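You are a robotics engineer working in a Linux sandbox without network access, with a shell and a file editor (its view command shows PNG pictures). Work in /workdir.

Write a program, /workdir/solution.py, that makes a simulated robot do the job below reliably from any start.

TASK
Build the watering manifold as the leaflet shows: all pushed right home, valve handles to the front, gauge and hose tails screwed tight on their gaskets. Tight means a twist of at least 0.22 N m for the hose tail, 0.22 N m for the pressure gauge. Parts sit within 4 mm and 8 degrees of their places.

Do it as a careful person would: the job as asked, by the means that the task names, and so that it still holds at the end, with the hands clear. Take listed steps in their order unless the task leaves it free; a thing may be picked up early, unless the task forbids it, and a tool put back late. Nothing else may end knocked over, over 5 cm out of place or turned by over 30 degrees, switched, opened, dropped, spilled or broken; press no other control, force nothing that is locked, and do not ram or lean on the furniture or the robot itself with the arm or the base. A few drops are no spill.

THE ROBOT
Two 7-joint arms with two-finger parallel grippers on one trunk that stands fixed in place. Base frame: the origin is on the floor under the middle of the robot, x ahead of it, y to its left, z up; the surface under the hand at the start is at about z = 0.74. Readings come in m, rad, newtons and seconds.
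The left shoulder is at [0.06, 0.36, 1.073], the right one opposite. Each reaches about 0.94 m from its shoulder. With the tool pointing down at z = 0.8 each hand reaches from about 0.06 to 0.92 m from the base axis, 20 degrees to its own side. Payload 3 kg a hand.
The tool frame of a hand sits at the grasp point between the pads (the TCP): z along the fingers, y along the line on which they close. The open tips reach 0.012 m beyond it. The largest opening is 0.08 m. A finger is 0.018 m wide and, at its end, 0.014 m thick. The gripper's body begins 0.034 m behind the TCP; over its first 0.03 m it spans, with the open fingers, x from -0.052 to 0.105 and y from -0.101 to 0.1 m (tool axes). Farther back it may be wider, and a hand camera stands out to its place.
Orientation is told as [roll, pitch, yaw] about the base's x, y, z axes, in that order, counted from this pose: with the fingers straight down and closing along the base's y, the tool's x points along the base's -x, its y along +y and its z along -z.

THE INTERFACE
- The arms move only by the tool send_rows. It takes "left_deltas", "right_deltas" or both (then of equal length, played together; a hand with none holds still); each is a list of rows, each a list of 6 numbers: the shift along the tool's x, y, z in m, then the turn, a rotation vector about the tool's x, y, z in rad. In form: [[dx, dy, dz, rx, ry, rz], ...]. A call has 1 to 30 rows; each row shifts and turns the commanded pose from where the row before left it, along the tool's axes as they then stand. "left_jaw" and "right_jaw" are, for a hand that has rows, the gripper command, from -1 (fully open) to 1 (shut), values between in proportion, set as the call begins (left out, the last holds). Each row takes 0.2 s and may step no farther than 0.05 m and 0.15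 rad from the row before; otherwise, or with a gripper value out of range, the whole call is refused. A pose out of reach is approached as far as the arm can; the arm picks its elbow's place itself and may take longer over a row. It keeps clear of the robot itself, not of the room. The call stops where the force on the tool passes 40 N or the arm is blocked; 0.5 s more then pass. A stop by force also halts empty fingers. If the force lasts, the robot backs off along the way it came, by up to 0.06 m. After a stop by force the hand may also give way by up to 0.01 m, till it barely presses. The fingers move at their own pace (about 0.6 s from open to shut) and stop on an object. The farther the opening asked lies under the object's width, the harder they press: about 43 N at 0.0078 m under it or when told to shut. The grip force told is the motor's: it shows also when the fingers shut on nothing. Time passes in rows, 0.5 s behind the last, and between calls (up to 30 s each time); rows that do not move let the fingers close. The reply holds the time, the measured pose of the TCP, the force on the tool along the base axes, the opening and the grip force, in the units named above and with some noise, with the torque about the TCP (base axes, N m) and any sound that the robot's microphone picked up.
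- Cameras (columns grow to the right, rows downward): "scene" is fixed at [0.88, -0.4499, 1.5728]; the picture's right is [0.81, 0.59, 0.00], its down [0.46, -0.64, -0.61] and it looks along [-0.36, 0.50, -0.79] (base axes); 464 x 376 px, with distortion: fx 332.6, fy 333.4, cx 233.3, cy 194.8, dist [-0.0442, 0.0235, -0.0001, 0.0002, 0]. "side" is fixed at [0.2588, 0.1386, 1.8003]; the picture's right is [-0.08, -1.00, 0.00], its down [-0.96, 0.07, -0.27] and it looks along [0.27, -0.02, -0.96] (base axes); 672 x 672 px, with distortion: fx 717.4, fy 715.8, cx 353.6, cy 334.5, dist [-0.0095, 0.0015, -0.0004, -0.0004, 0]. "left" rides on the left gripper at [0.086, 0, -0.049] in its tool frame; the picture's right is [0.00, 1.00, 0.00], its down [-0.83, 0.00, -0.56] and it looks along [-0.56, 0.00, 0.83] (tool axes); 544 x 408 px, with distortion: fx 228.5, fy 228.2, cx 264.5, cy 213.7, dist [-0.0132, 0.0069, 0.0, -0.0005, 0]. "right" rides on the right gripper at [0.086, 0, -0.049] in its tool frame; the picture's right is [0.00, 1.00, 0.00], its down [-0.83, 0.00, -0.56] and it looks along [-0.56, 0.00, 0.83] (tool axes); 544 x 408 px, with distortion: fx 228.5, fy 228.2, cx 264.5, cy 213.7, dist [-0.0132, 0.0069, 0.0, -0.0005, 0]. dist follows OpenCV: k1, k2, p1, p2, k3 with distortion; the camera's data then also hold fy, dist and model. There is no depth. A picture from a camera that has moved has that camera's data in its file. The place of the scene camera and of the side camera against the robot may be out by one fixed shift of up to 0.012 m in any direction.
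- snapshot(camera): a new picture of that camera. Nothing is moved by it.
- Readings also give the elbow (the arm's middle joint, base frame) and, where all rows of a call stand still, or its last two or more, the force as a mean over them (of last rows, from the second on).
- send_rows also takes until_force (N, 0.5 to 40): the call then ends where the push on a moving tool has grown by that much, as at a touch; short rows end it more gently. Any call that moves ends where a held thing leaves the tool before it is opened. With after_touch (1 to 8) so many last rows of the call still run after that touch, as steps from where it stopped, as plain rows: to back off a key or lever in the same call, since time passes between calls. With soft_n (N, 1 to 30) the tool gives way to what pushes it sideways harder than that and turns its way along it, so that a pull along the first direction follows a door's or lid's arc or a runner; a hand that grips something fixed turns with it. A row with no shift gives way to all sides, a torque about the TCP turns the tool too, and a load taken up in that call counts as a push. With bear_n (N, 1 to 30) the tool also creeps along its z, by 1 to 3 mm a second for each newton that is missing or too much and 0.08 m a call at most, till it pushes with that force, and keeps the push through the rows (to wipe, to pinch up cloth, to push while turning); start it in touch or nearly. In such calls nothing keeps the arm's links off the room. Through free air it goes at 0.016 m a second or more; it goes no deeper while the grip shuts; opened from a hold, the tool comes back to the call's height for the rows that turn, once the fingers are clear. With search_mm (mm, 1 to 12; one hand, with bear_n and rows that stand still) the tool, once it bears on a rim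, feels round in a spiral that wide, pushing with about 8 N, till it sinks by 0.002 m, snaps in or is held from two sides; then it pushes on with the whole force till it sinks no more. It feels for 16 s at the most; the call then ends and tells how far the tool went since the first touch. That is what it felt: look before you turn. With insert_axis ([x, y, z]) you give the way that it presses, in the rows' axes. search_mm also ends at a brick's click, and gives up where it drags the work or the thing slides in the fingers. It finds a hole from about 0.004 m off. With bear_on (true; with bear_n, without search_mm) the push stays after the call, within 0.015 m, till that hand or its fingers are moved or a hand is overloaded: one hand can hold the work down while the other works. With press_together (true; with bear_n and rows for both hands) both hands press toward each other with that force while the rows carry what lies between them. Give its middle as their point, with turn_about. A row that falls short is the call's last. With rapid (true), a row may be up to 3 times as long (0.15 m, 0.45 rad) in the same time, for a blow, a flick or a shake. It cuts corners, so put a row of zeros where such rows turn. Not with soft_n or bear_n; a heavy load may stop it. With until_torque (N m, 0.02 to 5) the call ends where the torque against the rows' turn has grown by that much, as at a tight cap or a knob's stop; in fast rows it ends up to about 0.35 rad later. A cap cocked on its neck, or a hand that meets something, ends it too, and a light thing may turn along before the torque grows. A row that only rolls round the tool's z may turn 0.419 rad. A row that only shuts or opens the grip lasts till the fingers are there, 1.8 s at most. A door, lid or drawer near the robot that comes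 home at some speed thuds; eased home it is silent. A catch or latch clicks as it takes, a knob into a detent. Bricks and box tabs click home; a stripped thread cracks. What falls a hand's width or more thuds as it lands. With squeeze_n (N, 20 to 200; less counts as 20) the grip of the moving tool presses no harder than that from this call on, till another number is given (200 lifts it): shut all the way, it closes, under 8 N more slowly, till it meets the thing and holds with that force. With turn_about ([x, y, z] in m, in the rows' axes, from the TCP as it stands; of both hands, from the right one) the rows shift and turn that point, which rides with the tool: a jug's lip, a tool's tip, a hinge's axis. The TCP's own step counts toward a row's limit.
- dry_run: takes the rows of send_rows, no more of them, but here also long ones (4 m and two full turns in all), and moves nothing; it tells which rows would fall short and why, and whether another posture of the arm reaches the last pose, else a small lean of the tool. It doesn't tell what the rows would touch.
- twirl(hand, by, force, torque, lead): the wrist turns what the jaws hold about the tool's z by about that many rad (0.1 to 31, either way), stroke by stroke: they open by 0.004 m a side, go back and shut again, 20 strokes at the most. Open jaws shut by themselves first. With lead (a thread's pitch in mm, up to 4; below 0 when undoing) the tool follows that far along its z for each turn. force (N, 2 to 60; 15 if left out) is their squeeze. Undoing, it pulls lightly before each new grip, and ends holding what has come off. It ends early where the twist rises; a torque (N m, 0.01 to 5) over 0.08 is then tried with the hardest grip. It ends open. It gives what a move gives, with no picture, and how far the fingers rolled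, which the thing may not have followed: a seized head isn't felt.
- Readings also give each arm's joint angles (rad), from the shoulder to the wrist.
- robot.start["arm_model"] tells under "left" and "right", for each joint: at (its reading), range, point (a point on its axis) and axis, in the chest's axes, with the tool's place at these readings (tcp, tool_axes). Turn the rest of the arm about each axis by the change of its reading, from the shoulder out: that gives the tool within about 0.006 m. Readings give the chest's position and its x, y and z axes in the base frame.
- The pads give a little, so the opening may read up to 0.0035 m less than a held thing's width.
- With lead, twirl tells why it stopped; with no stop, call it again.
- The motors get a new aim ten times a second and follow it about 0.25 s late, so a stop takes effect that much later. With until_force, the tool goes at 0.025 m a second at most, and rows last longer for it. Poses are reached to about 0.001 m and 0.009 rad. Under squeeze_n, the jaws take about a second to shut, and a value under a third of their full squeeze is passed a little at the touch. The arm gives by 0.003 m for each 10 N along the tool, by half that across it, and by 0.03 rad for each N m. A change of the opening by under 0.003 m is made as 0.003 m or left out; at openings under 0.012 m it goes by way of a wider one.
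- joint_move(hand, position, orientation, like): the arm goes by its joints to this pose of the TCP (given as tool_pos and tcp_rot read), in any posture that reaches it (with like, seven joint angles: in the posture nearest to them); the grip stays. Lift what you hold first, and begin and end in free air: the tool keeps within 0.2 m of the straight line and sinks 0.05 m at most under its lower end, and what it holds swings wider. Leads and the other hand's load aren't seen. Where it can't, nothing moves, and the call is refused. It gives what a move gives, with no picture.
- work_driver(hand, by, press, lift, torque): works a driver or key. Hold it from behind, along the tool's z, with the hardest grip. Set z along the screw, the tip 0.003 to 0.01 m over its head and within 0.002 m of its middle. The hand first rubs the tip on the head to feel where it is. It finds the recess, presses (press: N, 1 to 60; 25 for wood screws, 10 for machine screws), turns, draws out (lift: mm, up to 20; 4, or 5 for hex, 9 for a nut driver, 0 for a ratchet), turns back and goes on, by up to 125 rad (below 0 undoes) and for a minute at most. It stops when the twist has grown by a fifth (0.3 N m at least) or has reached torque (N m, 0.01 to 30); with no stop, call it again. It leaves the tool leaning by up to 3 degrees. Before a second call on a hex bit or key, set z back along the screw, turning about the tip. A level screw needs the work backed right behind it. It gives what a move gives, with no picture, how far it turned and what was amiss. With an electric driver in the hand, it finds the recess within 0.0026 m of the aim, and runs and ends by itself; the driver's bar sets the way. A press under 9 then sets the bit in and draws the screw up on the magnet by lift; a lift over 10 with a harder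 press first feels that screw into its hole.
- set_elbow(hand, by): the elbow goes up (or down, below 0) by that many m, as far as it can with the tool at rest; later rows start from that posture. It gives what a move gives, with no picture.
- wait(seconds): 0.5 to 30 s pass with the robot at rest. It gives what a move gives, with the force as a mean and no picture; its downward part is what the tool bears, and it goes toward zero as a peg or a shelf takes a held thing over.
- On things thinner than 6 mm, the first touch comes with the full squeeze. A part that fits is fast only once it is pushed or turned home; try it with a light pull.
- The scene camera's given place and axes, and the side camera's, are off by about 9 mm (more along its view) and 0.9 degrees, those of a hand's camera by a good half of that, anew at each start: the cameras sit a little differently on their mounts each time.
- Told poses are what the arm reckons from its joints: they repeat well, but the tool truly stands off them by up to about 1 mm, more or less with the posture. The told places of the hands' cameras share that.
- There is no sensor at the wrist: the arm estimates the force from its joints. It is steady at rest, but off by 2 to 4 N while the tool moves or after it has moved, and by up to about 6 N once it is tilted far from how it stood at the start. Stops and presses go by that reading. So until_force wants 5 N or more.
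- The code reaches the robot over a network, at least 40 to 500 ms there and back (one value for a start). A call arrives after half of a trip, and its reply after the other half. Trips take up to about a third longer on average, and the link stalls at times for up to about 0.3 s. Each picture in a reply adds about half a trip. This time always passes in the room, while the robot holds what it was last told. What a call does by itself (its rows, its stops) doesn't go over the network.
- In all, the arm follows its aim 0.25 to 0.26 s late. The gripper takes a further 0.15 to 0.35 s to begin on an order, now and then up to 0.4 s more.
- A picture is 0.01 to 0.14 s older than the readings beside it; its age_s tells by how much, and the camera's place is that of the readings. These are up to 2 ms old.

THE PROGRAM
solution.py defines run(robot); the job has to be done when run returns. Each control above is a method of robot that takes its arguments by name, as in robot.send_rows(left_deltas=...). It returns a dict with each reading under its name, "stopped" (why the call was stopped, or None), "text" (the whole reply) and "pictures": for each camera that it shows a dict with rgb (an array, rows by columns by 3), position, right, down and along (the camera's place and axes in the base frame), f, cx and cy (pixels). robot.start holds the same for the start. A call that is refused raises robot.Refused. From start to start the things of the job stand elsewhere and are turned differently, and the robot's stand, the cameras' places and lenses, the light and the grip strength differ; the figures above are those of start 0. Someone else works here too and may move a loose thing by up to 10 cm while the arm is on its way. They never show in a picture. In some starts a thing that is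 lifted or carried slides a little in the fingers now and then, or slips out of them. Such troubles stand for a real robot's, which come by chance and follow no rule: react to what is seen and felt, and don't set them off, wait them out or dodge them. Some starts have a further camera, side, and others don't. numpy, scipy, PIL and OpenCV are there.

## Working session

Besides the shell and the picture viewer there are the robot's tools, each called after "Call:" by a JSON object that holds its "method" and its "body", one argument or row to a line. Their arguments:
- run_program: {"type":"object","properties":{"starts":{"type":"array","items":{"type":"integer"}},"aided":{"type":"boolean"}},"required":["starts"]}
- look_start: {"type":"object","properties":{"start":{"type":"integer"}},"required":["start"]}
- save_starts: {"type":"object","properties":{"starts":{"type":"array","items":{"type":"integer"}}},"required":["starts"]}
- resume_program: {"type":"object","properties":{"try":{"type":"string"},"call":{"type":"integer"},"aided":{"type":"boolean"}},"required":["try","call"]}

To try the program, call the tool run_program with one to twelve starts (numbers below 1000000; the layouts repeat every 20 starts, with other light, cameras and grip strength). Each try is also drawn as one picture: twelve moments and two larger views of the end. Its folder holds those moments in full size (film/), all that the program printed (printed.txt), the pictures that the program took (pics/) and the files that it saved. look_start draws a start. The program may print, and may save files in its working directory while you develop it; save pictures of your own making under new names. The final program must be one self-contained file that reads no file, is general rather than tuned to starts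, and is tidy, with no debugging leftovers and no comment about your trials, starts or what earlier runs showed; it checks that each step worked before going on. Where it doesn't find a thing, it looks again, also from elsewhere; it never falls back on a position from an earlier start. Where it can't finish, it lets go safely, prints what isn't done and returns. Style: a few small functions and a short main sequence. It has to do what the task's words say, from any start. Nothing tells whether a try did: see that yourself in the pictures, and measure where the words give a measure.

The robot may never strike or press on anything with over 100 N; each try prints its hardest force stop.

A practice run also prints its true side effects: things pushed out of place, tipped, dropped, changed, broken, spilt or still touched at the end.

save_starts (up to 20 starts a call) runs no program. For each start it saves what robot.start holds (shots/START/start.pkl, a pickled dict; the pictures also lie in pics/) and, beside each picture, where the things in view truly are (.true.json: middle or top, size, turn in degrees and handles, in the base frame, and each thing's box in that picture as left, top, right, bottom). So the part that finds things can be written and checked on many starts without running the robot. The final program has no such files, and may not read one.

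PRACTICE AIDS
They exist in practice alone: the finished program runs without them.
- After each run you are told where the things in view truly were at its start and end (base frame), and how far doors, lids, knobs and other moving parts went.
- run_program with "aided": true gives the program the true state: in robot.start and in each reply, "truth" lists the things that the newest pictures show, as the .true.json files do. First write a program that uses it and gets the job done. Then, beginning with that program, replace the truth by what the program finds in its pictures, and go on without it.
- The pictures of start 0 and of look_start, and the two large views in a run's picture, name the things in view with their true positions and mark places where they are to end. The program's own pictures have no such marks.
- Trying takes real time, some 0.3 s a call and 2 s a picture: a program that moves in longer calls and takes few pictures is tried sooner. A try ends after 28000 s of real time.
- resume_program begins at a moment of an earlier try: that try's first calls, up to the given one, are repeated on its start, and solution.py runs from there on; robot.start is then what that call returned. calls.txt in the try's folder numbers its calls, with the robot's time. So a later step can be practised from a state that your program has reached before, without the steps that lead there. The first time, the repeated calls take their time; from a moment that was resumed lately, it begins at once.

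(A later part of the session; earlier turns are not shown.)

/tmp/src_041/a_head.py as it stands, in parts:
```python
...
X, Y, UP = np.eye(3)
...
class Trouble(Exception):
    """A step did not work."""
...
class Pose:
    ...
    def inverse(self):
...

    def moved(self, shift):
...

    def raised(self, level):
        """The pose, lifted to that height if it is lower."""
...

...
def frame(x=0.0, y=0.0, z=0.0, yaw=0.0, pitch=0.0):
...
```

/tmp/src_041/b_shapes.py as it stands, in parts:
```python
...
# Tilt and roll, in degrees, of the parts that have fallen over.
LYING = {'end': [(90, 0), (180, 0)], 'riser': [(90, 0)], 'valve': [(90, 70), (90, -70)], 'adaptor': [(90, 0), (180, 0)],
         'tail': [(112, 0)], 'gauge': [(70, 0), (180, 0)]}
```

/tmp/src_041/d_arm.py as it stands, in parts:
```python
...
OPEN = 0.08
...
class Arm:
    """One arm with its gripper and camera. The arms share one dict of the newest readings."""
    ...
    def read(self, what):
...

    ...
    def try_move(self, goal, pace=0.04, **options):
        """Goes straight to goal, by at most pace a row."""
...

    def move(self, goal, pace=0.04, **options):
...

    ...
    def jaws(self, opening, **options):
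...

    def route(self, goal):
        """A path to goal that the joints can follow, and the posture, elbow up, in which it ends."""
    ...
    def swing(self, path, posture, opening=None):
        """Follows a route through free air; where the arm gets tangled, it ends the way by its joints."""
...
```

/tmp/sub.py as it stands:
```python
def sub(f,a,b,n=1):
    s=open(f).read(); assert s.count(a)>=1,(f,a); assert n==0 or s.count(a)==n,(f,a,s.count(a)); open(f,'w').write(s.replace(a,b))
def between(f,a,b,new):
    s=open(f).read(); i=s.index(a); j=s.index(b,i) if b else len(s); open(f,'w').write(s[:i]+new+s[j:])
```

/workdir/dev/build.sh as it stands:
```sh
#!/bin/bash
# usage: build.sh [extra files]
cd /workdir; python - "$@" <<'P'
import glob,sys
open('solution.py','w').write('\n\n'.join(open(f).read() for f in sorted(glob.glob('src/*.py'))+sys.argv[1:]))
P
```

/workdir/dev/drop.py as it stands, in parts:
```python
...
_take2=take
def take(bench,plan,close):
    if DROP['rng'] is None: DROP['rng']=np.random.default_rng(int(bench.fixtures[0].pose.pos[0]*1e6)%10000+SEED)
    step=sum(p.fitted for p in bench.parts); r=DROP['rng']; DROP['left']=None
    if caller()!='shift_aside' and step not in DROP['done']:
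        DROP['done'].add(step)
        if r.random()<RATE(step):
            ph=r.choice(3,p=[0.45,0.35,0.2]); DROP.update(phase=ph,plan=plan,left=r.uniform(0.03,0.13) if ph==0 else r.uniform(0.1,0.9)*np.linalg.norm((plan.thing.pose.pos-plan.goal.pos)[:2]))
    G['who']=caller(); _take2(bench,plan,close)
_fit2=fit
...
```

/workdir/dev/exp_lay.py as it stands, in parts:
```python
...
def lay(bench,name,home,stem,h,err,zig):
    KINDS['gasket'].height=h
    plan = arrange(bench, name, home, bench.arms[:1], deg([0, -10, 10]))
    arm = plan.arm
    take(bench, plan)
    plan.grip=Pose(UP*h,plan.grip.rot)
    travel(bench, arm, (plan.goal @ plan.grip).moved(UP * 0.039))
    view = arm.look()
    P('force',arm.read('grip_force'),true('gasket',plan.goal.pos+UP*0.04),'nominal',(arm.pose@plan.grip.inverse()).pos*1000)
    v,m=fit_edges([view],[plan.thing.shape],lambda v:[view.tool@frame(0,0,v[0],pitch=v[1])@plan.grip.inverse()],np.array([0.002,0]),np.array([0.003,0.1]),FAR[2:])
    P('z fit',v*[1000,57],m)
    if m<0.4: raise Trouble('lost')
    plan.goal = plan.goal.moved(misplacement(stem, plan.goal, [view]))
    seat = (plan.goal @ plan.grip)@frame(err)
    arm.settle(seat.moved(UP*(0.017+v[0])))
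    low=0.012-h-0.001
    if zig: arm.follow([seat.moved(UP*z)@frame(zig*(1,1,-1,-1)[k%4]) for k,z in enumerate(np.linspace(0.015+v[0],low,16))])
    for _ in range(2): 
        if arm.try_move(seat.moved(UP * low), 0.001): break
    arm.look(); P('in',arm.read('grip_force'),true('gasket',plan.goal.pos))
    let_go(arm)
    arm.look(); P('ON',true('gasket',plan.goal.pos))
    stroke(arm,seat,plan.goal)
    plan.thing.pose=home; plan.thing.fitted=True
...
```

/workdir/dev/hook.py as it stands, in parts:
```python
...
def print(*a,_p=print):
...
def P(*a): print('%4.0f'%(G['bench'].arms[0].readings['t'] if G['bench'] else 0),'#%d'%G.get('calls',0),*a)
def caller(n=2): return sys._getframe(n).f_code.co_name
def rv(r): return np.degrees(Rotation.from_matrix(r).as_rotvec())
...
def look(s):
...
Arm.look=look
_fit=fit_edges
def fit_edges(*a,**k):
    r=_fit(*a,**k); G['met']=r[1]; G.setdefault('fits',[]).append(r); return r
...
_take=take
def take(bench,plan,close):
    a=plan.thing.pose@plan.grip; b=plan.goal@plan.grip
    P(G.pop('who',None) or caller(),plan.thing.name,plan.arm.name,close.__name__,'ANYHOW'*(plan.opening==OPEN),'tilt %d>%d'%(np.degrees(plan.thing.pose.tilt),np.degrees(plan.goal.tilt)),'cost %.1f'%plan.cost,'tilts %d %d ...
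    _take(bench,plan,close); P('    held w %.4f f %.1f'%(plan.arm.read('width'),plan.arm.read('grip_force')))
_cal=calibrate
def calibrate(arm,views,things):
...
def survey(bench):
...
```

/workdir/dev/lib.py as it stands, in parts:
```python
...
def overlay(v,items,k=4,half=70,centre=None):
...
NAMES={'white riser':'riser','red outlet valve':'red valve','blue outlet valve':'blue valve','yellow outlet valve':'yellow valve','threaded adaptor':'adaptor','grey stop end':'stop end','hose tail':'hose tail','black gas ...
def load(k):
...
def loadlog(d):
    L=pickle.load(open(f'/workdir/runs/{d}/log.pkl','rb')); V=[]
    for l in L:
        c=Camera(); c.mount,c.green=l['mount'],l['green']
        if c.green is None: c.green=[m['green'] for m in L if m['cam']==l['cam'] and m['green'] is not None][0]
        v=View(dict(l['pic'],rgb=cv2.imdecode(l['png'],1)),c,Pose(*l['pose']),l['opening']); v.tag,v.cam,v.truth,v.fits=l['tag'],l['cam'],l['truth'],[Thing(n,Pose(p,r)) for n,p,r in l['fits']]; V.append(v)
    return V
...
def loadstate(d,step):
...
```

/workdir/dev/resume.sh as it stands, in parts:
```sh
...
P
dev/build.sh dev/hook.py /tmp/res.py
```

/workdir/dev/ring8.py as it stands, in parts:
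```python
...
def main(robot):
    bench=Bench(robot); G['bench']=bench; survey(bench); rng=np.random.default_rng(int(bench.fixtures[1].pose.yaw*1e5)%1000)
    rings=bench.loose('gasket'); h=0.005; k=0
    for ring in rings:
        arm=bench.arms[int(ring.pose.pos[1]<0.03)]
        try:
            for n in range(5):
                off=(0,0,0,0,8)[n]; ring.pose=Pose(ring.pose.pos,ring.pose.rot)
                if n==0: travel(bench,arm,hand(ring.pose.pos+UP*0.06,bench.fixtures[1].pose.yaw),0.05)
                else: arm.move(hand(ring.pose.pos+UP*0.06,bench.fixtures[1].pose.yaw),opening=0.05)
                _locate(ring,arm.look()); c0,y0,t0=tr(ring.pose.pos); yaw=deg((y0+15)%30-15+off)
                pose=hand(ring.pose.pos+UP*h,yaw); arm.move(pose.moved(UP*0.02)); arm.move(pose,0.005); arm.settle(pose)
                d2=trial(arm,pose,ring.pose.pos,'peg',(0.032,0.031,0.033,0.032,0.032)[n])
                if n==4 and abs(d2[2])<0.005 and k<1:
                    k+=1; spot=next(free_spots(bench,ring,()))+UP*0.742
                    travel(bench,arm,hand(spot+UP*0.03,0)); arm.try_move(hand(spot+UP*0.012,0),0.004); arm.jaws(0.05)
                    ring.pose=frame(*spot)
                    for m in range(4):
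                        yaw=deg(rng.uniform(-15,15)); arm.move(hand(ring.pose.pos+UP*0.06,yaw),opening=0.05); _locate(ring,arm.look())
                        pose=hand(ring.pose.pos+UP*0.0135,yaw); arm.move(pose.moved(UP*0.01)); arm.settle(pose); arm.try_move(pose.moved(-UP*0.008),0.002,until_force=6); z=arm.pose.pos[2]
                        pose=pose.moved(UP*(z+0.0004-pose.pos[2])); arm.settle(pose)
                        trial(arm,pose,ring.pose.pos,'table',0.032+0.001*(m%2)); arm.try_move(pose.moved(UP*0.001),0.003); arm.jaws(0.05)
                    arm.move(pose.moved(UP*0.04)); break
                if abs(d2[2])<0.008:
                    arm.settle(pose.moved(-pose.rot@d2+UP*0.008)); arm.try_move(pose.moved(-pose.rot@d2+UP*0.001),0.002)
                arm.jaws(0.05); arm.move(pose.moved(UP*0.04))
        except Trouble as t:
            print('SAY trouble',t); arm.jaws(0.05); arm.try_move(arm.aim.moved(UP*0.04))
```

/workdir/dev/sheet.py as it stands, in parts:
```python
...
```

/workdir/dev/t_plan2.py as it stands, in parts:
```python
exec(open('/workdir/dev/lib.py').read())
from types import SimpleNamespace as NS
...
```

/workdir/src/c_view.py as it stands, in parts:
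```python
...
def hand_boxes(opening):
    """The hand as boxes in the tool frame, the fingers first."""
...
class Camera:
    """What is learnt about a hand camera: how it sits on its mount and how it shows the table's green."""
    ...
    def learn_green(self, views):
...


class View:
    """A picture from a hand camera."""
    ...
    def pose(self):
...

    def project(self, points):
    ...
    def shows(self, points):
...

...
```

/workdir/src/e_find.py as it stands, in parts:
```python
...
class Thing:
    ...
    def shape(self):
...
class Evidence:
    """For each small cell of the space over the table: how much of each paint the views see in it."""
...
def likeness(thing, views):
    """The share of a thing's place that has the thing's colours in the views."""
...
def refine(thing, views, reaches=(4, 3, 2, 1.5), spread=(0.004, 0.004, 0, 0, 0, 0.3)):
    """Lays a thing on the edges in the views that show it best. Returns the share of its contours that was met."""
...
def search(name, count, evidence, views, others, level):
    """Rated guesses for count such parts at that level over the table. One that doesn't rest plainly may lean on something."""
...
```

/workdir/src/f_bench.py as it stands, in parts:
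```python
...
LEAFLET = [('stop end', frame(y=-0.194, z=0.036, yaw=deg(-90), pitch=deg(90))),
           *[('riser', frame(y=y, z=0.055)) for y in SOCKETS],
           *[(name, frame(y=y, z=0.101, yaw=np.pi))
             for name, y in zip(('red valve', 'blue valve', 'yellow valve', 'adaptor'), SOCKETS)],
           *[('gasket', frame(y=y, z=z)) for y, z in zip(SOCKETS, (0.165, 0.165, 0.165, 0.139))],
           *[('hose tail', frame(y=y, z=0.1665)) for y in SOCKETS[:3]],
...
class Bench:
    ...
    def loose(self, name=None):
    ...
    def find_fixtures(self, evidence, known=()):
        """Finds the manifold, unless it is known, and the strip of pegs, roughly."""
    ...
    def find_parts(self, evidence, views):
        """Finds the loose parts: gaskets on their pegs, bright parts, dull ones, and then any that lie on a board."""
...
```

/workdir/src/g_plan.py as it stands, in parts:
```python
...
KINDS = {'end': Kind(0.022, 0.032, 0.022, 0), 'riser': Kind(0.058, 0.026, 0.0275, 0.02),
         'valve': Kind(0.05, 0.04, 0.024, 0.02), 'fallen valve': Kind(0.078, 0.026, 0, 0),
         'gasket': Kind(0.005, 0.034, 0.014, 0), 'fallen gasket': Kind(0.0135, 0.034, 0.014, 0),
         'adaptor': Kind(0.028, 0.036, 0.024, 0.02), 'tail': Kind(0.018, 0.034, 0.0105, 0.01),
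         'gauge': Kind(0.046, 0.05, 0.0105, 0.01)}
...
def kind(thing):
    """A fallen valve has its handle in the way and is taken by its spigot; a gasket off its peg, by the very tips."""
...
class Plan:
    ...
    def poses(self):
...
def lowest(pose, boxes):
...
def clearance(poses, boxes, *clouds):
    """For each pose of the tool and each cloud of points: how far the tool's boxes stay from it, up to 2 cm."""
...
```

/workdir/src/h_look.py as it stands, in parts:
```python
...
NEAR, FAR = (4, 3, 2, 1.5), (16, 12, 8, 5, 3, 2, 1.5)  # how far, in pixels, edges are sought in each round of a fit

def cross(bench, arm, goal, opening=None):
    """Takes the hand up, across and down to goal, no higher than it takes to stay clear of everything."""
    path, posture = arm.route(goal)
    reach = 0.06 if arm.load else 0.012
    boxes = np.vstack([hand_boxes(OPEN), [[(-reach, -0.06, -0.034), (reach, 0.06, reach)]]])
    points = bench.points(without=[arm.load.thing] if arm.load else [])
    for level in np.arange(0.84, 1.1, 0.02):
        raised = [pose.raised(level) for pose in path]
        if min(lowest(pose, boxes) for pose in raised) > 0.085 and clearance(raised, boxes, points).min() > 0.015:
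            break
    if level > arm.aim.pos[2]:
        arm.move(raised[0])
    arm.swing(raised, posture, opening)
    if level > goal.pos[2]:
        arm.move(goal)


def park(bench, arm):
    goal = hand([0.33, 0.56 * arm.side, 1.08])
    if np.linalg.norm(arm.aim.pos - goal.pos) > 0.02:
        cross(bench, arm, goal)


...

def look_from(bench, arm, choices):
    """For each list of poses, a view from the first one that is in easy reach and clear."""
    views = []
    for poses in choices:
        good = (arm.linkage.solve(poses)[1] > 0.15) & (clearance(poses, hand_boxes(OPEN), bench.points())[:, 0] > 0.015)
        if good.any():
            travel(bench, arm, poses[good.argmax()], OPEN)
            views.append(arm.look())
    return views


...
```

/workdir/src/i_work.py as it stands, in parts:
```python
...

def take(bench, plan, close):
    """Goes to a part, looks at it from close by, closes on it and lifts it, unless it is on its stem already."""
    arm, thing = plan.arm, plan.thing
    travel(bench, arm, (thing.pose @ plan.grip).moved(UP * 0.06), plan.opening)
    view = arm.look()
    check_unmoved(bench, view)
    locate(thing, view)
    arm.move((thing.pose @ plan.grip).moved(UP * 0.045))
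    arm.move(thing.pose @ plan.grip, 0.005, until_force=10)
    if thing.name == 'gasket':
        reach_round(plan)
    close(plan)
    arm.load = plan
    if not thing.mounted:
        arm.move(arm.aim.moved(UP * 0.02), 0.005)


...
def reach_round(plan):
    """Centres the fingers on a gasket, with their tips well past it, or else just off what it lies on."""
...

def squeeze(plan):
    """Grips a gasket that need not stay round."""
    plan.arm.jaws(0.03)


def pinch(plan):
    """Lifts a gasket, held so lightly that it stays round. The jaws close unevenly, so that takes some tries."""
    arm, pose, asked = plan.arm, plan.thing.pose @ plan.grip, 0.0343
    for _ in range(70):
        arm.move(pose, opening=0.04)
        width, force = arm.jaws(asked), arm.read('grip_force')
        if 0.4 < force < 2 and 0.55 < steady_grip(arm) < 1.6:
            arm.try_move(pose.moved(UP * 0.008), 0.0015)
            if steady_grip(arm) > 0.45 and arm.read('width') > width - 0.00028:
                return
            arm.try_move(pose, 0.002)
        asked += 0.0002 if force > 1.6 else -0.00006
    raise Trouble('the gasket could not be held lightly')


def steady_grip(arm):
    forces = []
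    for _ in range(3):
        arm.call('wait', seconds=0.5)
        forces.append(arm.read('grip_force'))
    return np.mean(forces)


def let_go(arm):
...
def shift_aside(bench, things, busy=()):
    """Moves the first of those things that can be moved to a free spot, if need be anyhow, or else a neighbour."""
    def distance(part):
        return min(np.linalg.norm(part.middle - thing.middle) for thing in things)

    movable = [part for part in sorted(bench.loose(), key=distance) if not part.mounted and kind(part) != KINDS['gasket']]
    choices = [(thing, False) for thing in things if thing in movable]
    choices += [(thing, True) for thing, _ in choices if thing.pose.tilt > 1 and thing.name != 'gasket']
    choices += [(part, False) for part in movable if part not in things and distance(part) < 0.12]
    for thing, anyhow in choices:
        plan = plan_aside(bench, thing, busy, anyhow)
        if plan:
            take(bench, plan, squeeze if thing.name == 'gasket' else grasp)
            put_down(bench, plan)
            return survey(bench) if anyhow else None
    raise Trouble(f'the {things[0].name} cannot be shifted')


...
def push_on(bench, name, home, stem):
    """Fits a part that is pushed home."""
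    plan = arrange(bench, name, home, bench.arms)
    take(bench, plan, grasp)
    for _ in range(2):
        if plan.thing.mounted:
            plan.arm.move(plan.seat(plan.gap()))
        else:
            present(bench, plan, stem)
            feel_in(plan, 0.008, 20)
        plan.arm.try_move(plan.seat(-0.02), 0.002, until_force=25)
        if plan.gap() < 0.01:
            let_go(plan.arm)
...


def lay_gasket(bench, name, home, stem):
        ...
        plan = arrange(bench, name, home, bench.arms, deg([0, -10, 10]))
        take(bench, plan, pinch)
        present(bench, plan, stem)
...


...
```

```bash
cd /workdir && grep -B2 -A2 "fell short" runs/045_start7/full.txt | cut -c1-150; head -3 runs/045_start7/calls.txt | cut -c1-200; grep -n "" runs/045_start7/calls.txt | sed -n 352,362p | cut -c1-200
```

```text
SAY peg dy0 0.1 -0.1 t0 31>3.5/12.4>3.8/1.3
   all 31>3.5/12.4>3.8/1.3
SAY trouble the right hand did not get there: it fell short
SAY peg dy0 0.5 0.8 t0 32>3.5/6.9>3.8/0.7
   all 32>3.5/6.9>3.8/0.7
--
SAY peg dy0 0.2 -0.6 t0 32>3.3/6.1>3.8/1.3
   all 32>3.3/6.1>3.8/1.3
SAY trouble the right hand did not get there: it fell short
SAY peg dy0 -0.3 0.1 t0 32>3.5/6.4>3.8/1.5
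   all 32>3.5/6.4>3.8/1.5
--
SAY peg dy0 -0.2 -0.2 t0 33>3.8/4.0>3.8/0.7
   all 33>3.8/4.0>3.8/0.7
SAY trouble the right hand did not get there: it fell short
 813 #577 END real 808
1 3.5 s send_rows
2 5.7 s send_rows
3 5.9 s snapshot
352:352 516.2 s send_rows
353:353 517.2 s send_rows
354:354 517.4 s snapshot
355:355 518.7 s send_rows
356:356 519.9 s send_rows
357:357 520.8 s send_rows
358:358 527.6 s wait
359:359 527.8 s snapshot
360:360 528.9 s send_rows
361:361 529.9 s send_rows
362:362 531.4 s send_rows
```

```bash
cd /workdir && python - <<'E'
s=open('dev/hook.py').read()
s=s.replace("_fit=fit_edges\n","""_fol=Arm.follow
def follow(s,poses,opening=None,**o):
    a=s.aim; r=_fol(s,poses,opening,**o)
    if not r and not s.readings['stopped']: P('    SHORT',caller(),caller(3),caller(4),len(poses),'from',a.pos*1000,'to',poses[-1].pos*1000,'err',(s.pose.pos-poses[-1].pos)*1000,rv(s.pose.rot@poses[-1].rot.T),'F',s.read('wrist_force'),'w',s.read('width'),'q',s.read('joint angles'))
    return r
Arm.follow=follow
_fit=fit_edges
""",1)
open('dev/hook.py','w').write(s)
E
sed 's/for ring in rings:/for ring in rings[1:3]:/; s/k<1/k<0/' dev/ring8.py > /tmp/r.py; dev/build.sh dev/hook.py /tmp/r.py
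```

```text
(no output)
```

Call:
{"method": "run_program", "body": {
  "starts": [7],
  "aided": true
}}

```text
start 7: the program ran to its end; ended at 536 s after 374 calls; force stops 0; side effects: none; picture: runs/046_start7/film.png
truly, at the start (base frame, m): white riser middle [0.566, 0.416, 0.775], turned 162.0 degrees; red outlet valve middle [0.694, 0.272, 0.778], turned -115.0 degrees; black gasket middle [0.466, 0.057, 0.761], turned -91.0 degrees; white riser middle [0.627, -0.05, 0.775], turned 130.0 degrees; blue outlet valve middle [0.404, 0.348, 0.778], turned 175.0 degrees; black gasket middle [0.465, -0.008, 0.761], turned -91.0 degrees; white riser middle [0.32, -0.287, 0.775], turned 3.0 degrees; yellow outlet valve middle [0.442, 0.15, 0.778], turned 49.0 degrees; black gasket middle [0.464, -0.073, 0.761], turned -91.0 degrees; white riser middle [0.391, -0.105, 0.775], turned 99.0 degrees; threaded adaptor middle [0.544, -0.368, 0.765], turned -50.0 degrees; black gasket middle [0.462, -0.138, 0.761], turned -91.0 degrees; grey stop end middle [0.696, 0.044, 0.754], turned -178.0 degrees; hose tail middle [0.39, -0.039, 0.761], turned -105.0 degrees; hose tail middle [0.31, -0.069, 0.754], turned -144.0 degrees; hose tail middle [0.396, -0.153, 0.761], turned -90.0 degrees
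truly, at the end (base frame, m): white riser middle [0.566, 0.416, 0.775], turned 162.0 degrees; red outlet valve middle [0.694, 0.272, 0.778], turned -115.0 degrees; black gasket middle [0.466, 0.063, 0.761], turned -91.0 degrees; white riser middle [0.627, -0.05, 0.775], turned 130.0 degrees; blue outlet valve middle [0.404, 0.348, 0.778], turned 175.0 degrees; black gasket middle [0.465, -0.001, 0.761], turned -91.0 degrees; white riser middle [0.32, -0.287, 0.775], turned 3.0 degrees; yellow outlet valve middle [0.442, 0.15, 0.778], turned 49.0 degrees; black gasket middle [0.465, -0.066, 0.761], turned -90.0 degrees; white riser middle [0.391, -0.105, 0.775], turned 99.0 degrees; threaded adaptor middle [0.544, -0.368, 0.765], turned -50.0 degrees; black gasket middle [0.463, -0.132, 0.761], turned -91.0 degrees; grey stop end middle [0.696, 0.044, 0.754], turned -178.0 degrees; hose tail middle [0.39, -0.039, 0.761], turned -105.0 degrees; hose tail middle [0.31, -0.069, 0.754], turned -144.0 degrees; hose tail middle [0.396, -0.153, 0.761], turned -90.0 degrees
 536 #374 END real 554
```

```bash
cd /workdir && grep -B1 "SHORT\|trouble" runs/046_*/full.txt | sed -E 's/ +/ /g' | cut -c1-260
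```

```text
(no output)
```

```bash
cd /workdir && cp -r src /tmp/src_043 && cat > /tmp/e.py <<'E'
exec(open('/tmp/sub.py').read())
f='src/i_work.py'
sub(f,'def take(bench, plan, close):','def take(bench, plan):')
sub(f,"""    if thing.name == 'gasket':
        reach_round(plan)
    close(plan)
    arm.load = plan
""","""    (pinch if thing.name == 'gasket' else grasp)(plan)
    arm.load = plan
""")
between(f,'def squeeze(plan):','def steady_grip','''def pinch(plan):
    """Lifts a gasket, held so lightly that it stays round and does not creep out.

    The jaws move in whole millimetres from where they stand, so after a firm grip, going off and back leaves a light one.
    """
    reach_round(plan)
    arm, pose = plan.arm, plan.thing.pose @ plan.grip
    for asked in ((0.032, 0.032, 0.033, 0.031) if kind(plan.thing) is KINDS['gasket'] else (0.035, 0.034, 0.033)) * 2:
        arm.move(pose, opening=0.04)
        width = arm.jaws(asked)
        if arm.read('grip_force') > 2:
            arm.jaws(width + 0.005)
            arm.jaws(width)
        if 0.5 < steady_grip(arm) < 1.7:
            arm.try_move(pose.moved(UP * 0.014), 0.002)
            if gasket_slide(arm.look(), plan) < 0.003:
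                return
            arm.try_move(pose, 0.002)
            break
    raise Trouble('the gasket could not be held lightly')


''')
sub(f,"take(bench, plan, squeeze if thing.name == 'gasket' else grasp)","take(bench, plan)")
sub(f,"take(bench, plan, grasp)","take(bench, plan)",2)
sub(f,"take(bench, plan, pinch)","take(bench, plan)")
sub(f,"            return survey(bench) if anyhow else None\n","            return survey(bench) if anyhow else None\n")
f='src/h_look.py'
between(f,'def cross(','def park','''def cross(bench, arm, goal, opening=None):
    """Takes the hand up, across and down to goal, nowhere higher than it takes to stay clear of everything."""
    path, posture = arm.route(goal)
    held = arm.load.grip.inverse() @ arm.load.thing.shape.skin if arm.load else np.array([-Y, Y]) * 0.04
    boxes = np.vstack([hand_boxes(OPEN), [[held.min(0) - 0.012, held.max(0) + 0.012]]])
    points = bench.points(without=[arm.load.thing] if arm.load else [])

    def clear(pose):
        return lowest(pose, boxes) > 0.08 and clearance([pose], boxes, points).min() > 0.015

    needed = [next((level for level in np.arange(0.84, 1.08, 0.01) if clear(pose.raised(level))), 1.08) for pose in path]
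    rows = np.arange(len(path))
    path = [pose.raised(np.max(needed - 0.025 * np.maximum(abs(rows - row) - 1, 0))) for row, pose in enumerate(path)]
    if path[0].pos[2] > arm.aim.pos[2]:
        arm.move(path[0])
    arm.swing(path, posture, opening)
    if path[-1].pos[2] > goal.pos[2]:
        arm.move(goal)


''')
s=open(f).read()
s+='''

def gasket_slide(view, plan):
    """How far the view shows the held gasket below its place between the pads."""
    rings = {slide: Thing('gasket', view.tool @ frame(z=slide) @ plan.grip.inverse()) for slide in np.arange(-2, 16) / 1000}
    slide = max(rings, key=lambda slide: likeness(rings[slide], [view]))
    return slide if likeness(rings[slide], [view]) > 0.45 else np.inf
'''
open(f,'w').write(s)
f='dev/hook.py'
sub(f,'def take(bench,plan,close):','def take(bench,plan):'); sub(f,'close.__name__,',''); sub(f,'_take(bench,plan,close)','_take(bench,plan)')
sub(f,"_cal=calibrate","""_gs=gasket_slide
def gasket_slide(view,plan):
    r=_gs(view,plan); P('  v%d'%view.index,'ring slide %.0f'%(r*1000),'w %.4f F %.1f'%(plan.arm.read('width'),G['sg'])); return r
_sg=steady_grip
def steady_grip(arm):
    G['sg']=_sg(arm)
    if not 0.5<G['sg']<1.7: P('      pinch w %.4f F %.1f'%(arm.read('width'),G['sg']))
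    return G['sg']
_cal=calibrate""")
f='dev/drop.py'
sub(f,'def take(bench,plan,close):','def take(bench,plan):'); sub(f,'_take2(bench,plan,close)','_take2(bench,plan)')
E
python /tmp/e.py; grep -n "survey" runs/043_start8/full.txt | sed -E 's/ +/ /g' | cut -c1-60 | head -30; for d in runs/043_*; do ls $d | tr '\n' ' '; echo; done | cut -c1-300
```

```text
3: 78 #43 survey 17 ['hose tail [298.6 -40.9 756.8] t112 tru
16: 199 #103 survey 17 ['hose tail [318.4 40.9 756.8] t112 t
28: 316 #156 survey 17 ['stop end [519.5 -61.3 774.8] t95 tr
44: 417 #214 survey 17 ['riser [592.1 230.9 750.8] t89 true 
70: 602 #311 survey 17 ['riser [ 455.2 -223.8 752. ] t89 tru
78: 690 #353 survey 17 ['riser [ 474.6 -264. 752. ] t89 true
96: 841 #429 survey 17 ['hose tail [318.6 40.9 756.8] t112 t
131:1017 #537 survey 17 ['yellow valve [282.1 233.9 755.5] t
153:1175 #617 survey 17 ['hose tail [318.4 41.5 756.8] t112 
161:1286 #669 survey 17 ['hose tail [318.7 41. 756.8] t112 t
190:1865 #1026 survey 17 ['hose tail [297.3 -41.1 756.8] t11
210:2230 #1252 survey 17 ['hose tail [318.1 41. 756.8] t112 
253:2923 #1624 survey 17 ['hose tail [297.4 -41.3 756.8] t11
272:3230 #1845 survey 17 ['hose tail [461.1 166.1 756.8] t11
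275:3310 #1990 survey 17 ['hose tail [460.5 166.4 756.8] t11
278:3392 #2135 survey 17 ['hose tail [460.9 166.4 756.8] t11
281:3475 #2280 survey 17 ['hose tail [460.9 166.1 756.8] t11
284:3559 #2425 survey 17 ['hose tail [460.3 166.3 756.8] t11
287:3642 #2570 survey 17 ['hose tail [460.8 166.3 756.8] t11
292:3744 #2632 survey 17 ['hose tail [272.6 68.8 756.8] t112
301:3844 #2686 survey 17 [] v338
321:4118 #2812 survey 17 ['gauge [ 507.8 -111.2 756.5] t180 
339:4321 #2904 survey 17 [] v375
calls.txt film film.png full.txt log.pkl pics printed.txt solution.py state00.pkl state01.pkl state02.pkl state03.pkl state04.pkl state05.pkl state06.pkl state07.pkl state08.pkl state09.pkl state10.pkl state11.pkl state12.pkl state13.pkl 
calls.txt film film.png full.txt log.pkl pics printed.txt solution.py state00.pkl state01.pkl state02.pkl state03.pkl state04.pkl state05.pkl state06.pkl state07.pkl state08.pkl state09.pkl state10.pkl state11.pkl state12.pkl 
calls.txt film film.png full.txt log.pkl pics printed.txt solution.py state00.pkl state01.pkl state02.pkl state03.pkl state04.pkl state05.pkl state06.pkl state07.pkl state08.pkl state09.pkl state10.pkl 
calls.txt film film.png full.txt log.pkl pics printed.txt solution.py state00.pkl state01.pkl state02.pkl state03.pkl state04.pkl state05.pkl state06.pkl state07.pkl state08.pkl state09.pkl state10.pkl state11.pkl state12.pkl state13.pkl state14.pkl state15.pkl state16.pkl 
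```

```bash
cd /workdir && cat dev/par.sh; cat > dev/mkbench.py <<'E'
# collects the surveys of logged runs as detection cases
exec(open('/workdir/dev/lib.py').read())
import re,os,collections
os.makedirs('/workdir/dev/cases',exist_ok=True)
for d in sys.argv[1:]:
    L=pickle.load(open(f'/workdir/runs/{d}/log.pkl','rb')); step=None; seen=collections.Counter()
    for line in open(f'/workdir/runs/{d}/full.txt'):
        m=re.search(r'STEP (\d+)',line)
        if m: step=int(m.group(1))
        m=re.search(r' survey .* v(\d+)$',line.strip())
        if m and step is not None:
            k=int(m.group(1)); ls=[l for l in L[k:k+10] if l['tag']=='look_from' and l['pose'][0][2]>1.03]; T={}
            for l in ls:
                for t in l['truth'] or []:
                    if t['name'] in NAMES: T[(t['name'],*np.round(np.array(t['centre'])/0.004))]=t
            U=[]
            for t in T.values():
                if not any(u['name']==t['name'] and np.linalg.norm(np.subtract(u['centre'],t['centre']))<0.012 for u in U): U.append(t)
            sig=tuple(sorted((t['name'],*np.round(np.array(t['centre'])/0.01)) for t in U)); seen[sig]+=1
            if seen[sig]<=2: pickle.dump(dict(run=d,step=step,logs=ls,truth=U),open(f'/workdir/dev/cases/{d}_v{k:03d}.pkl','wb'))
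E
python dev/mkbench.py 043_start1 043_start4 043_start8 043_start11; ls dev/cases | wc -l
cat >> dev/lib.py <<'E'
CENTRE={'end':[0,0,0.0138],'riser':[0,0,0.035],'valve':[0.0105,0,0.038],'adaptor':[0,0,0.025],'gasket':[0,0,0],'tail':[0,0,0.0213],'gauge':[0,0,0.022]}
def centre(t): return t.pose@np.array(CENTRE[t.name.split()[-1]])
def loadcase(name):
    c=pickle.load(open(f'/workdir/dev/cases/{name}.pkl','rb')); b=loadstate(c['run'],c['step']); V=[]
    for l in c['logs']:
        cam=Camera(); cam.mount,cam.green=l['mount'],l['green']; v=View(dict(l['pic'],rgb=cv2.imdecode(l['png'],1)),cam,Pose(*l['pose']),l['opening']); v.cam=l['cam']; V.append(v)
    for cam in ('left','right'):
        own=[v for v in V if v.cam==cam]; own[0].camera.learn_green(own)
        for v in own: v.camera=own[0].camera
    T=[dict(t,name=NAMES[t['name']]) for t in c['truth']]
    for n,place in LEAFLET:
        t=Thing(n,b.fixtures[0].pose@place,True)
        if not any(p.fitted and p.name==n and np.linalg.norm(p.pose.pos-t.pose.pos)<0.01 for p in b.parts) and any(u['name']==n and np.linalg.norm((centre(t)-u['centre'])*[1,1,0.4])<0.012 for u in T): b.parts.append(t)
    T=[u for u in T if not any(p.mounted and p.name==u['name'] and np.linalg.norm((centre(p)-u['centre'])*[1,1,0.4])<0.02 for p in b.parts)]
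    return b,V,T
E
cat > dev/t_case.py <<'E'
exec(open('/workdir/dev/lib.py').read())
import os
names=sorted(f[:-4] for f in os.listdir('/workdir/dev/cases')); part=int(sys.argv[1]); pick=sys.argv[2:]
if pick: names=[n for n in names if any(p in n for p in pick)]
for name in names[part::2]:
    b,V,T=loadcase(name); t0=time.time(); E=Evidence(V); b.find_fixtures(E,known=b.fixtures[:1]); refine(b.fixtures[1],V,FAR); b.find_parts(E,V); out=[]; left=b.loose(); left=[p for p in left if not p.mounted]
    for u in T:
        if u['centre'][2]<0.7: continue
        c=[p for p in left if p.name==u['name'] and np.linalg.norm(centre(p)-u['centre'])<0.016]
        if not c: out.append('MISS %s %s t%d'%(u['name'],u['centre'],u['tilt'])); continue
        p=c[0]; left.remove(p); e=np.linalg.norm(centre(p)-u['centre'])*1000; dt=np.degrees(p.pose.tilt)-u['tilt']
        if p.name in ('riser','gasket'): dt=min(abs(dt),abs(180-np.degrees(p.pose.tilt)-u['tilt']))
        if e>6 or abs(dt)>12: out.append('off %s %.0fmm t%d/%d'%(p.name,e,np.degrees(p.pose.tilt),u['tilt']))
    out+=['FALSE %s %s t%d'%(p.name,np.round(centre(p),3).tolist(),np.degrees(p.pose.tilt)) for p in left if p.name!='gauge' or p.pose.tilt>0.1]
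    if out: print(name[4:],'%.0fs'%(time.time()-t0),'; '.join(out),flush=True)
E
cat > dev/cases.sh <<'E'
#!/bin/bash
export OMP_NUM_THREADS=1 OPENBLAS_NUM_THREADS=1
for p in 0 1; do python /workdir/dev/t_case.py $p "$@" > /tmp/case$p.txt 2>&1 & done; wait; cat /tmp/case0.txt /tmp/case1.txt | sort
E
chmod +x dev/cases.sh; time dev/cases.sh
```

```text
#!/bin/bash
export OMP_NUM_THREADS=1 OPENBLAS_NUM_THREADS=1; cd /workdir
python $1 0 1 2 3 4 5 6 7 8 9 > /tmp/a.txt 2>&1 &  python $1 10 11 12 13 14 15 16 17 18 19 > /tmp/b.txt 2>&1; wait; cat /tmp/a.txt /tmp/b.txt
59
start11_v124 14s MISS yellow valve [0.36, 0.262, 0.771] t90
start11_v136 16s MISS yellow valve [0.36, 0.262, 0.771] t90
start11_v212 16s MISS yellow valve [0.36, 0.262, 0.771] t90
start11_v225 18s MISS yellow valve [0.36, 0.262, 0.771] t90
start11_v237 18s MISS yellow valve [0.36, 0.262, 0.771] t90
start11_v253 18s MISS yellow valve [0.36, 0.262, 0.771] t90
start11_v269 17s MISS yellow valve [0.36, 0.262, 0.771] t90
start11_v286 17s MISS yellow valve [0.36, 0.262, 0.771] t90
start11_v300 18s MISS yellow valve [0.36, 0.262, 0.771] t90
start11_v382 17s MISS yellow valve [0.36, 0.262, 0.771] t90
start11_v397 16s MISS yellow valve [0.36, 0.262, 0.771] t90; FALSE gauge [0.788, 0.228, 0.753] t55
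start11_v412 15s MISS yellow valve [0.36, 0.262, 0.771] t90; FALSE gauge [0.36, 0.136, 0.763] t74
start1_v085 10s FALSE gasket [0.553, 0.276, 0.761] t0; FALSE gasket [0.554, 0.211, 0.761] t0; FALSE gasket [0.554, 0.146, 0.761] t0; FALSE gasket [0.554, 0.081, 0.761] t0; FALSE yellow valve [0.458, 0.359, 0.778] t0; FALSE hose tail [0.467, 0.042, 0.755] t112; FALSE hose tail [0.564, -0.122, 0.755] t112; FALSE hose tail [0.464, 0.116, 0.761] t0; FALSE adaptor [0.572, -0.051, 0.765] t0
start1_v097 11s FALSE gasket [0.553, 0.276, 0.761] t0; FALSE gasket [0.554, 0.211, 0.761] t0; FALSE gasket [0.554, 0.146, 0.761] t0; FALSE gasket [0.554, 0.081, 0.761] t0; FALSE yellow valve [0.458, 0.359, 0.778] t0; FALSE hose tail [0.467, 0.042, 0.755] t112; FALSE hose tail [0.564, -0.122, 0.755] t112; FALSE hose tail [0.464, 0.116, 0.761] t0; FALSE blue valve [0.645, 0.38, 0.757] t89; FALSE adaptor [0.57, -0.051, 0.765] t0
start1_v136 11s MISS adaptor [0.61, 0.031, 0.762] t114
start1_v148 10s off adaptor 6mm t89/114
start1_v241 13s MISS gasket [0.436, -0.239, 0.758] t90
start1_v263 14s MISS gasket [0.436, -0.239, 0.758] t90
start1_v285 11s MISS gasket [0.436, -0.239, 0.758] t90
start1_v297 12s MISS gasket [0.436, -0.239, 0.758] t90
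start4_v100 14s FALSE gasket [0.52, 0.236, 0.761] t0; FALSE gasket [0.522, 0.171, 0.761] t0; FALSE gasket [0.525, 0.106, 0.761] t0; FALSE gasket [0.527, 0.041, 0.761] t0; FALSE yellow valve [0.416, 0.23, 0.778] t0; FALSE hose tail [0.516, -0.079, 0.755] t112; FALSE hose tail [0.449, 0.064, 0.761] t0; FALSE hose tail [0.366, -0.111, 0.755] t112; FALSE adaptor [0.355, 0.065, 0.765] t0
start4_v123 10s MISS gasket [0.522, 0.216, 0.759] t34
start4_v136 10s MISS gasket [0.522, 0.221, 0.76] t40
start4_v162 11s MISS gasket [0.545, 0.055, 0.758] t29
start4_v175 11s MISS gasket [0.531, 0.214, 0.758] t156; MISS gasket [0.54, 0.051, 0.759] t32
start4_v186 12s MISS gasket [0.531, 0.214, 0.758] t156; MISS gasket [0.54, 0.051, 0.759] t32
start4_v318 11s FALSE hose tail [0.517, -0.079, 0.755] t112; FALSE hose tail [0.449, 0.064, 0.761] t0; FALSE hose tail [0.366, -0.111, 0.755] t112; FALSE gasket [0.543, 0.204, 0.75] t2
start8_v026 15s MISS riser [0.395, 0.488, 0.775] t0; FALSE riser [0.677, -0.161, 0.753] t89
start8_v042 12s MISS riser [0.395, 0.488, 0.775] t0; FALSE riser [0.677, -0.16, 0.753] t89
start8_v059 13s MISS riser [0.395, 0.488, 0.775] t0; FALSE riser [0.678, -0.161, 0.753] t89
start8_v081 12s MISS riser [0.395, 0.488, 0.775] t0; FALSE riser [0.677, -0.16, 0.753] t89
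start8_v095 12s MISS riser [0.395, 0.488, 0.775] t0; FALSE riser [0.677, -0.16, 0.753] t89
start8_v356 5s FALSE gauge [0.508, -0.111, 0.762] t180
real	5m55.985s
user	11m36.952s
sys	0m6.710s
```

```bash
cd /workdir && cat > /tmp/t2.py <<'E'
exec(open('/workdir/dev/lib.py').read())
rows=[]
for name,p in (('043_start11_v124',[0.36,0.262,0.771]),('043_start8_v026',[0.395,0.488,0.775]),('043_start8_v026',[0.677,-0.161,0.753]),('043_start1_v241',[0.436,-0.239,0.758]),('043_start4_v175',[0.531,0.214,0.758])):
    b,V,T=loadcase(name); p=np.array(p); vs=[v for v in V if v.shows(p[None])[0]]; print(name,len(V),len(vs),[v.cam[0] for v in vs])
    vs=sorted(vs,key=lambda v:np.linalg.norm(v.pose.pos-p))[:5]; ims=[overlay(v,[],k=3,half=(48,36),centre=v.project(p)) for v in vs]; ims+=[ims[0]*0]*(5-len(ims)); rows.append(np.hstack(ims))
cv2.imwrite('/workdir/v/a.png',np.vstack(rows)[...,::-1])
E
python /tmp/t2.py
```

```text
043_start11_v124 10 7 ['l', 'l', 'l', 'l', 'l', 'r', 'r']
043_start8_v026 10 3 ['l', 'l', 'l']
043_start8_v026 10 7 ['l', 'l', 'r', 'r', 'r', 'r', 'r']
043_start1_v241 10 7 ['l', 'l', 'r', 'r', 'r', 'r', 'r']
043_start4_v175 10 7 ['l', 'l', 'l', 'l', 'l', 'r', 'r']
```

View /workdir/v/a.png

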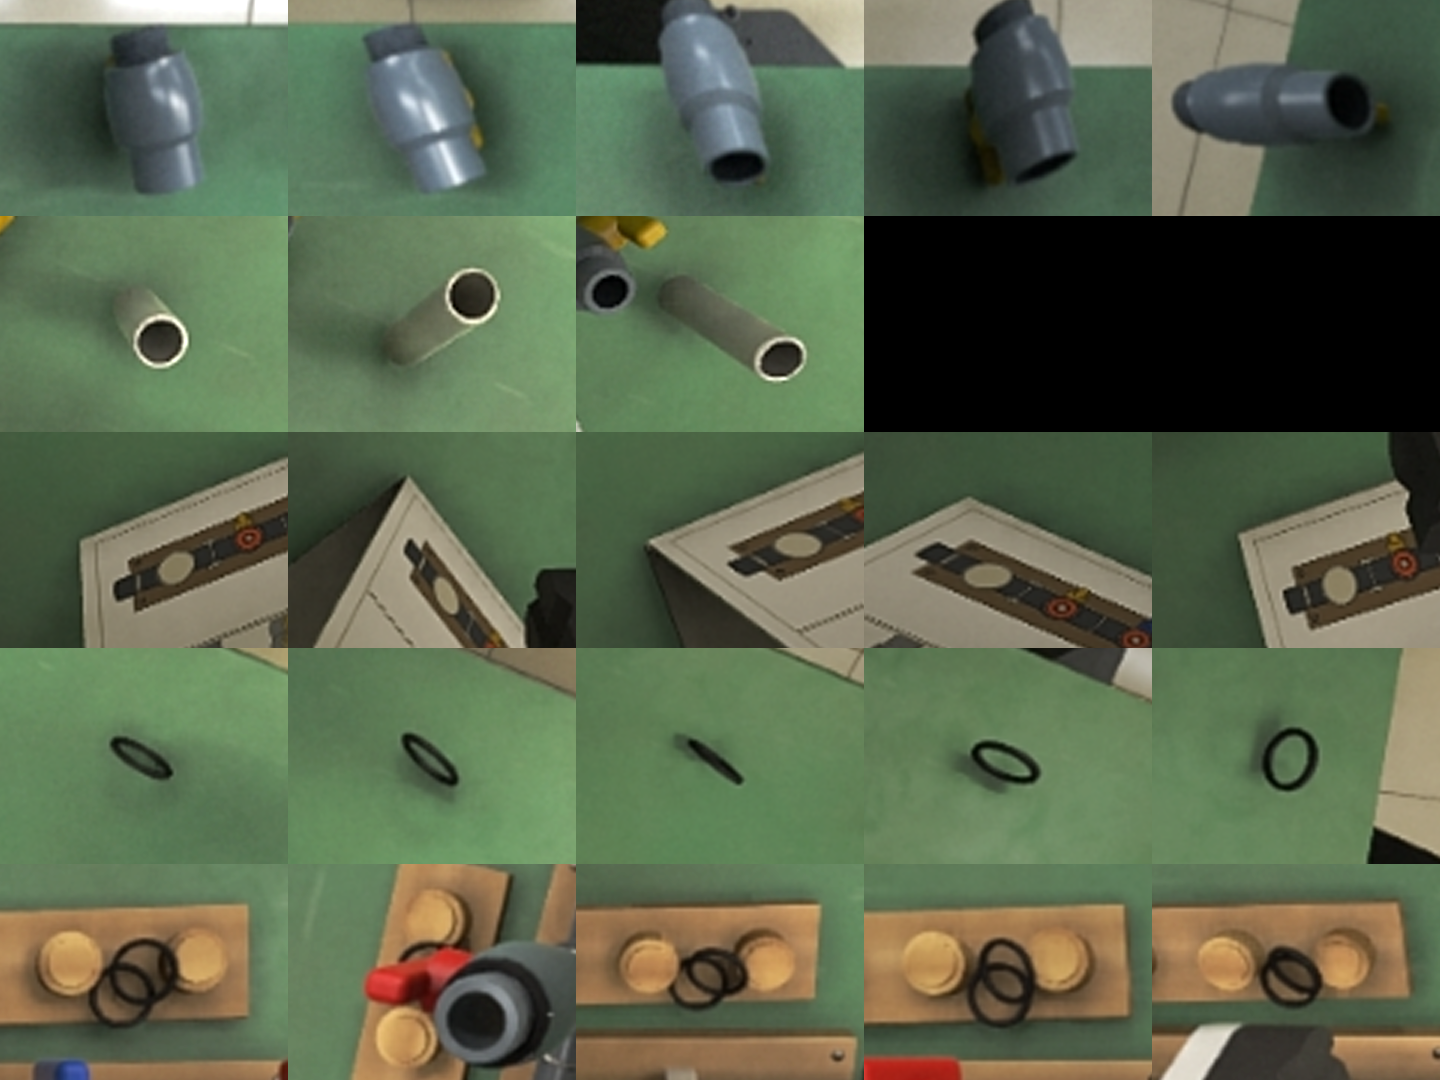

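```bash
cd /workdir && python - <<'E'
exec(open('/tmp/sub.py').read())
sub('src/b_shapes.py',"""'valve': [(90, 70), (90, -70)], 'adaptor': [(90, 0), (180, 0)],
         'tail': [(112, 0)], 'gauge': [(70, 0), (180, 0)]}""","""'valve': [(90, 70), (90, 0), (90, -70)],
         'adaptor': [(90, 0), (180, 0)], 'gasket': [(18, 0), (35, 0), (60, 0), (90, 0)], 'tail': [(112, 0)],
         'gauge': [(70, 0), (180, 0)]}""")
E
cat > /tmp/t3.py <<'E'
exec(open('/workdir/dev/lib.py').read())
_s=search; _r=refine; M={}
def refine(t,*a,**k):
    m=_r(t,*a,**k); M[id(t)]=m; return m
def search(name,count,E,views,others,level):
    for r,t in _s(name,count,E,views,others,level):
        ok=any(u['name']==name and np.linalg.norm(centre(t)-u['centre'])<0.012 for u in T)
        if name in WANT and (ok or r>0.8): OUT.append('%s%s L%d %s t%d s%.2f m%.2f l%.2f'%('*' if ok else '',name,level*100,np.round(centre(t)*1000).astype(int),np.degrees(t.pose.tilt),r-M[id(t)],M[id(t)],likeness(t,views)))
        yield r,t
for name,WANT in [a.split(':') for a in sys.argv[1:]]:
    OUT=[]; b,V,T=loadcase('043_'+name); E=Evidence(V); b.find_fixtures(E,known=b.fixtures[:1]); refine(b.fixtures[1],V,FAR); b.find_parts(E,V); print(name,' | '.join(OUT).replace('  ',' '))
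E
export OMP_NUM_THREADS=1; python /tmp/t3.py start11_v124:"yellow valve" start8_v026:riser start1_v241:gasket start1_v136:adaptor > /tmp/o1 & python /tmp/t3.py start4_v175:gasket start4_v123:gasket start4_v162:gasket start11_v397:gauge > /tmp/o2; wait; cat /tmp/o1 /tmp/o2
```

```text
start11_v124 *yellow valve L0 [360 263 771] t89 s0.63 m0.70 l0.50 | *yellow valve L0 [366 267 778] t0 s0.60 m0.27 l0.39 | *yellow valve L0 [355 259 778] t0 s0.52 m0.25 l0.37 | *yellow valve L0 [360 263 771] t89 s0.49 m0.46 l0.48 | *yellow valve L0 [356 262 772] t78 s0.47 m0.45 l0.45
start8_v026 *riser L0 [615 207 775] t0 s1.08 m0.89 l0.83 | *riser L0 [583 53 775] t0 s1.06 m0.88 l0.80 | *riser L0 [269 300 775] t0 s0.99 m0.85 l0.80 | riser L0 [ 677 -161 753] t89 s0.86 m0.37 l0.89 | riser L0 [708 216 753] t89 s0.80 m0.27 l0.92 | riser L0 [685 205 775] t0 s0.78 m0.16 l0.94 | riser L0 [712 214 775] t0 s0.77 m0.13 l0.96 | riser L0 [ 822 -188 753] t89 s0.77 m0.15 l0.85 | riser L0 [ 362 -317 775] t0 s0.77 m0.26 l0.78
start1_v241 *gasket L0 [ 439 -238 757] t89 s0.58 m0.75 l0.80 | *gasket L0 [ 439 -238 757] t89 s0.55 m0.75 l0.82 | gasket L0 [913 226 747] t17 s0.53 m0.33 l0.84 | gasket L0 [913 256 747] t17 s0.52 m0.34 l0.79 | gasket L0 [931 279 757] t89 s0.52 m0.50 l0.79 | gasket L0 [920 244 757] t89 s0.52 m0.49 l0.93
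start1_v136 *adaptor L0 [610 24 758] t89 s0.73 m0.25 l0.63 | *adaptor L0 [609 29 765] t0 s0.69 m0.28 l0.65 | *adaptor L0 [616 28 758] t89 s0.61 m0.28 l0.58 | *adaptor L0 [609 30 765] t180 s0.58 m0.36 l0.63 | *adaptor L0 [609 41 765] t0 s0.58 m0.29 l0.59 | *adaptor L0 [611 33 758] t89 s0.56 m0.38 l0.62 | *adaptor L1 [610 22 768] t89 s0.67 m0.30 l0.59 | *adaptor L1 [610 30 768] t89 s0.60 m0.34 l0.63 | adaptor L1 [608 32 775] t0 s0.60 m0.30 l0.63 | *adaptor L1 [603 37 768] t89 s0.59 m0.33 l0.60 | adaptor L1 [608 30 775] t180 s0.57 m0.27 l0.60 | *adaptor L1 [607 33 768] t89 s0.56 m0.29 l0.59
start4_v175 gasket L0 [939 514 755] t59 s0.68 m0.47 l0.59 | gasket L0 [934 534 741] t22 s0.50 m0.38 l0.35 | gasket L0 [864 172 757] t89 s0.42 m0.45 l0.35 | gasket L1 [920 522 760] t65 s0.57 m0.48 l0.44 | gasket L1 [865 164 767] t89 s0.43 m0.42 l0.49 | gasket L1 [862 180 757] t17 s0.43 m0.38 l0.60 | gasket L1 [873 164 761] t104 s0.42 m0.51 l0.75
start4_v123 gasket L0 [919 523 753] t53 s0.70 m0.43 l0.53 | gasket L0 [936 522 751] t34 s0.58 m0.33 l0.70 | gasket L0 [865 158 757] t89 s0.52 m0.46 l0.78 | gasket L0 [862 135 757] t89 s0.49 m0.43 l0.82 | gasket L0 [862 136 757] t89 s0.48 m0.36 l0.72 | gasket L0 [850 206 757] t89 s0.48 m0.41 l0.83
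start4_v162 gasket L0 [923 532 751] t34 s0.69 m0.38 l0.73 | gasket L0 [866 158 757] t89 s0.55 m0.42 l0.84 | gasket L0 [936 514 755] t59 s0.53 m0.47 l0.48 | gasket L0 [862 146 747] t17 s0.50 m0.31 l0.71 | gasket L0 [858 158 757] t89 s0.50 m0.46 l0.78 | gasket L0 [865 126 757] t89 s0.48 m0.45 l0.72 | gasket L0 [861 129 757] t89 s0.48 m0.34 l0.81 | gasket L1 [914 522 765] t59 s0.69 m0.33 l0.68 | *gasket L1 [525 228 765] t59 s0.64 m0.68 l0.87 | gasket L1 [855 158 767] t89 s0.58 m0.49 l0.94 | gasket L1 [855 158 767] t89 s0.55 m0.50 l0.94 | gasket L1 [852 134 767] t89 s0.51 m0.44 l0.82 | gasket L1 [849 148 757] t17 s0.51 m0.34 l0.68
start11_v397 gauge L0 [788 228 753] t55 s0.75 m0.52 l0.44 | gauge L0 [789 227 752] t54 s0.56 m0.53 l0.45 | gauge L0 [773 229 762] t0 s0.52 m0.34 l0.19 | gauge L0 [781 231 762] t180 s0.43 m0.37 l0.35
```

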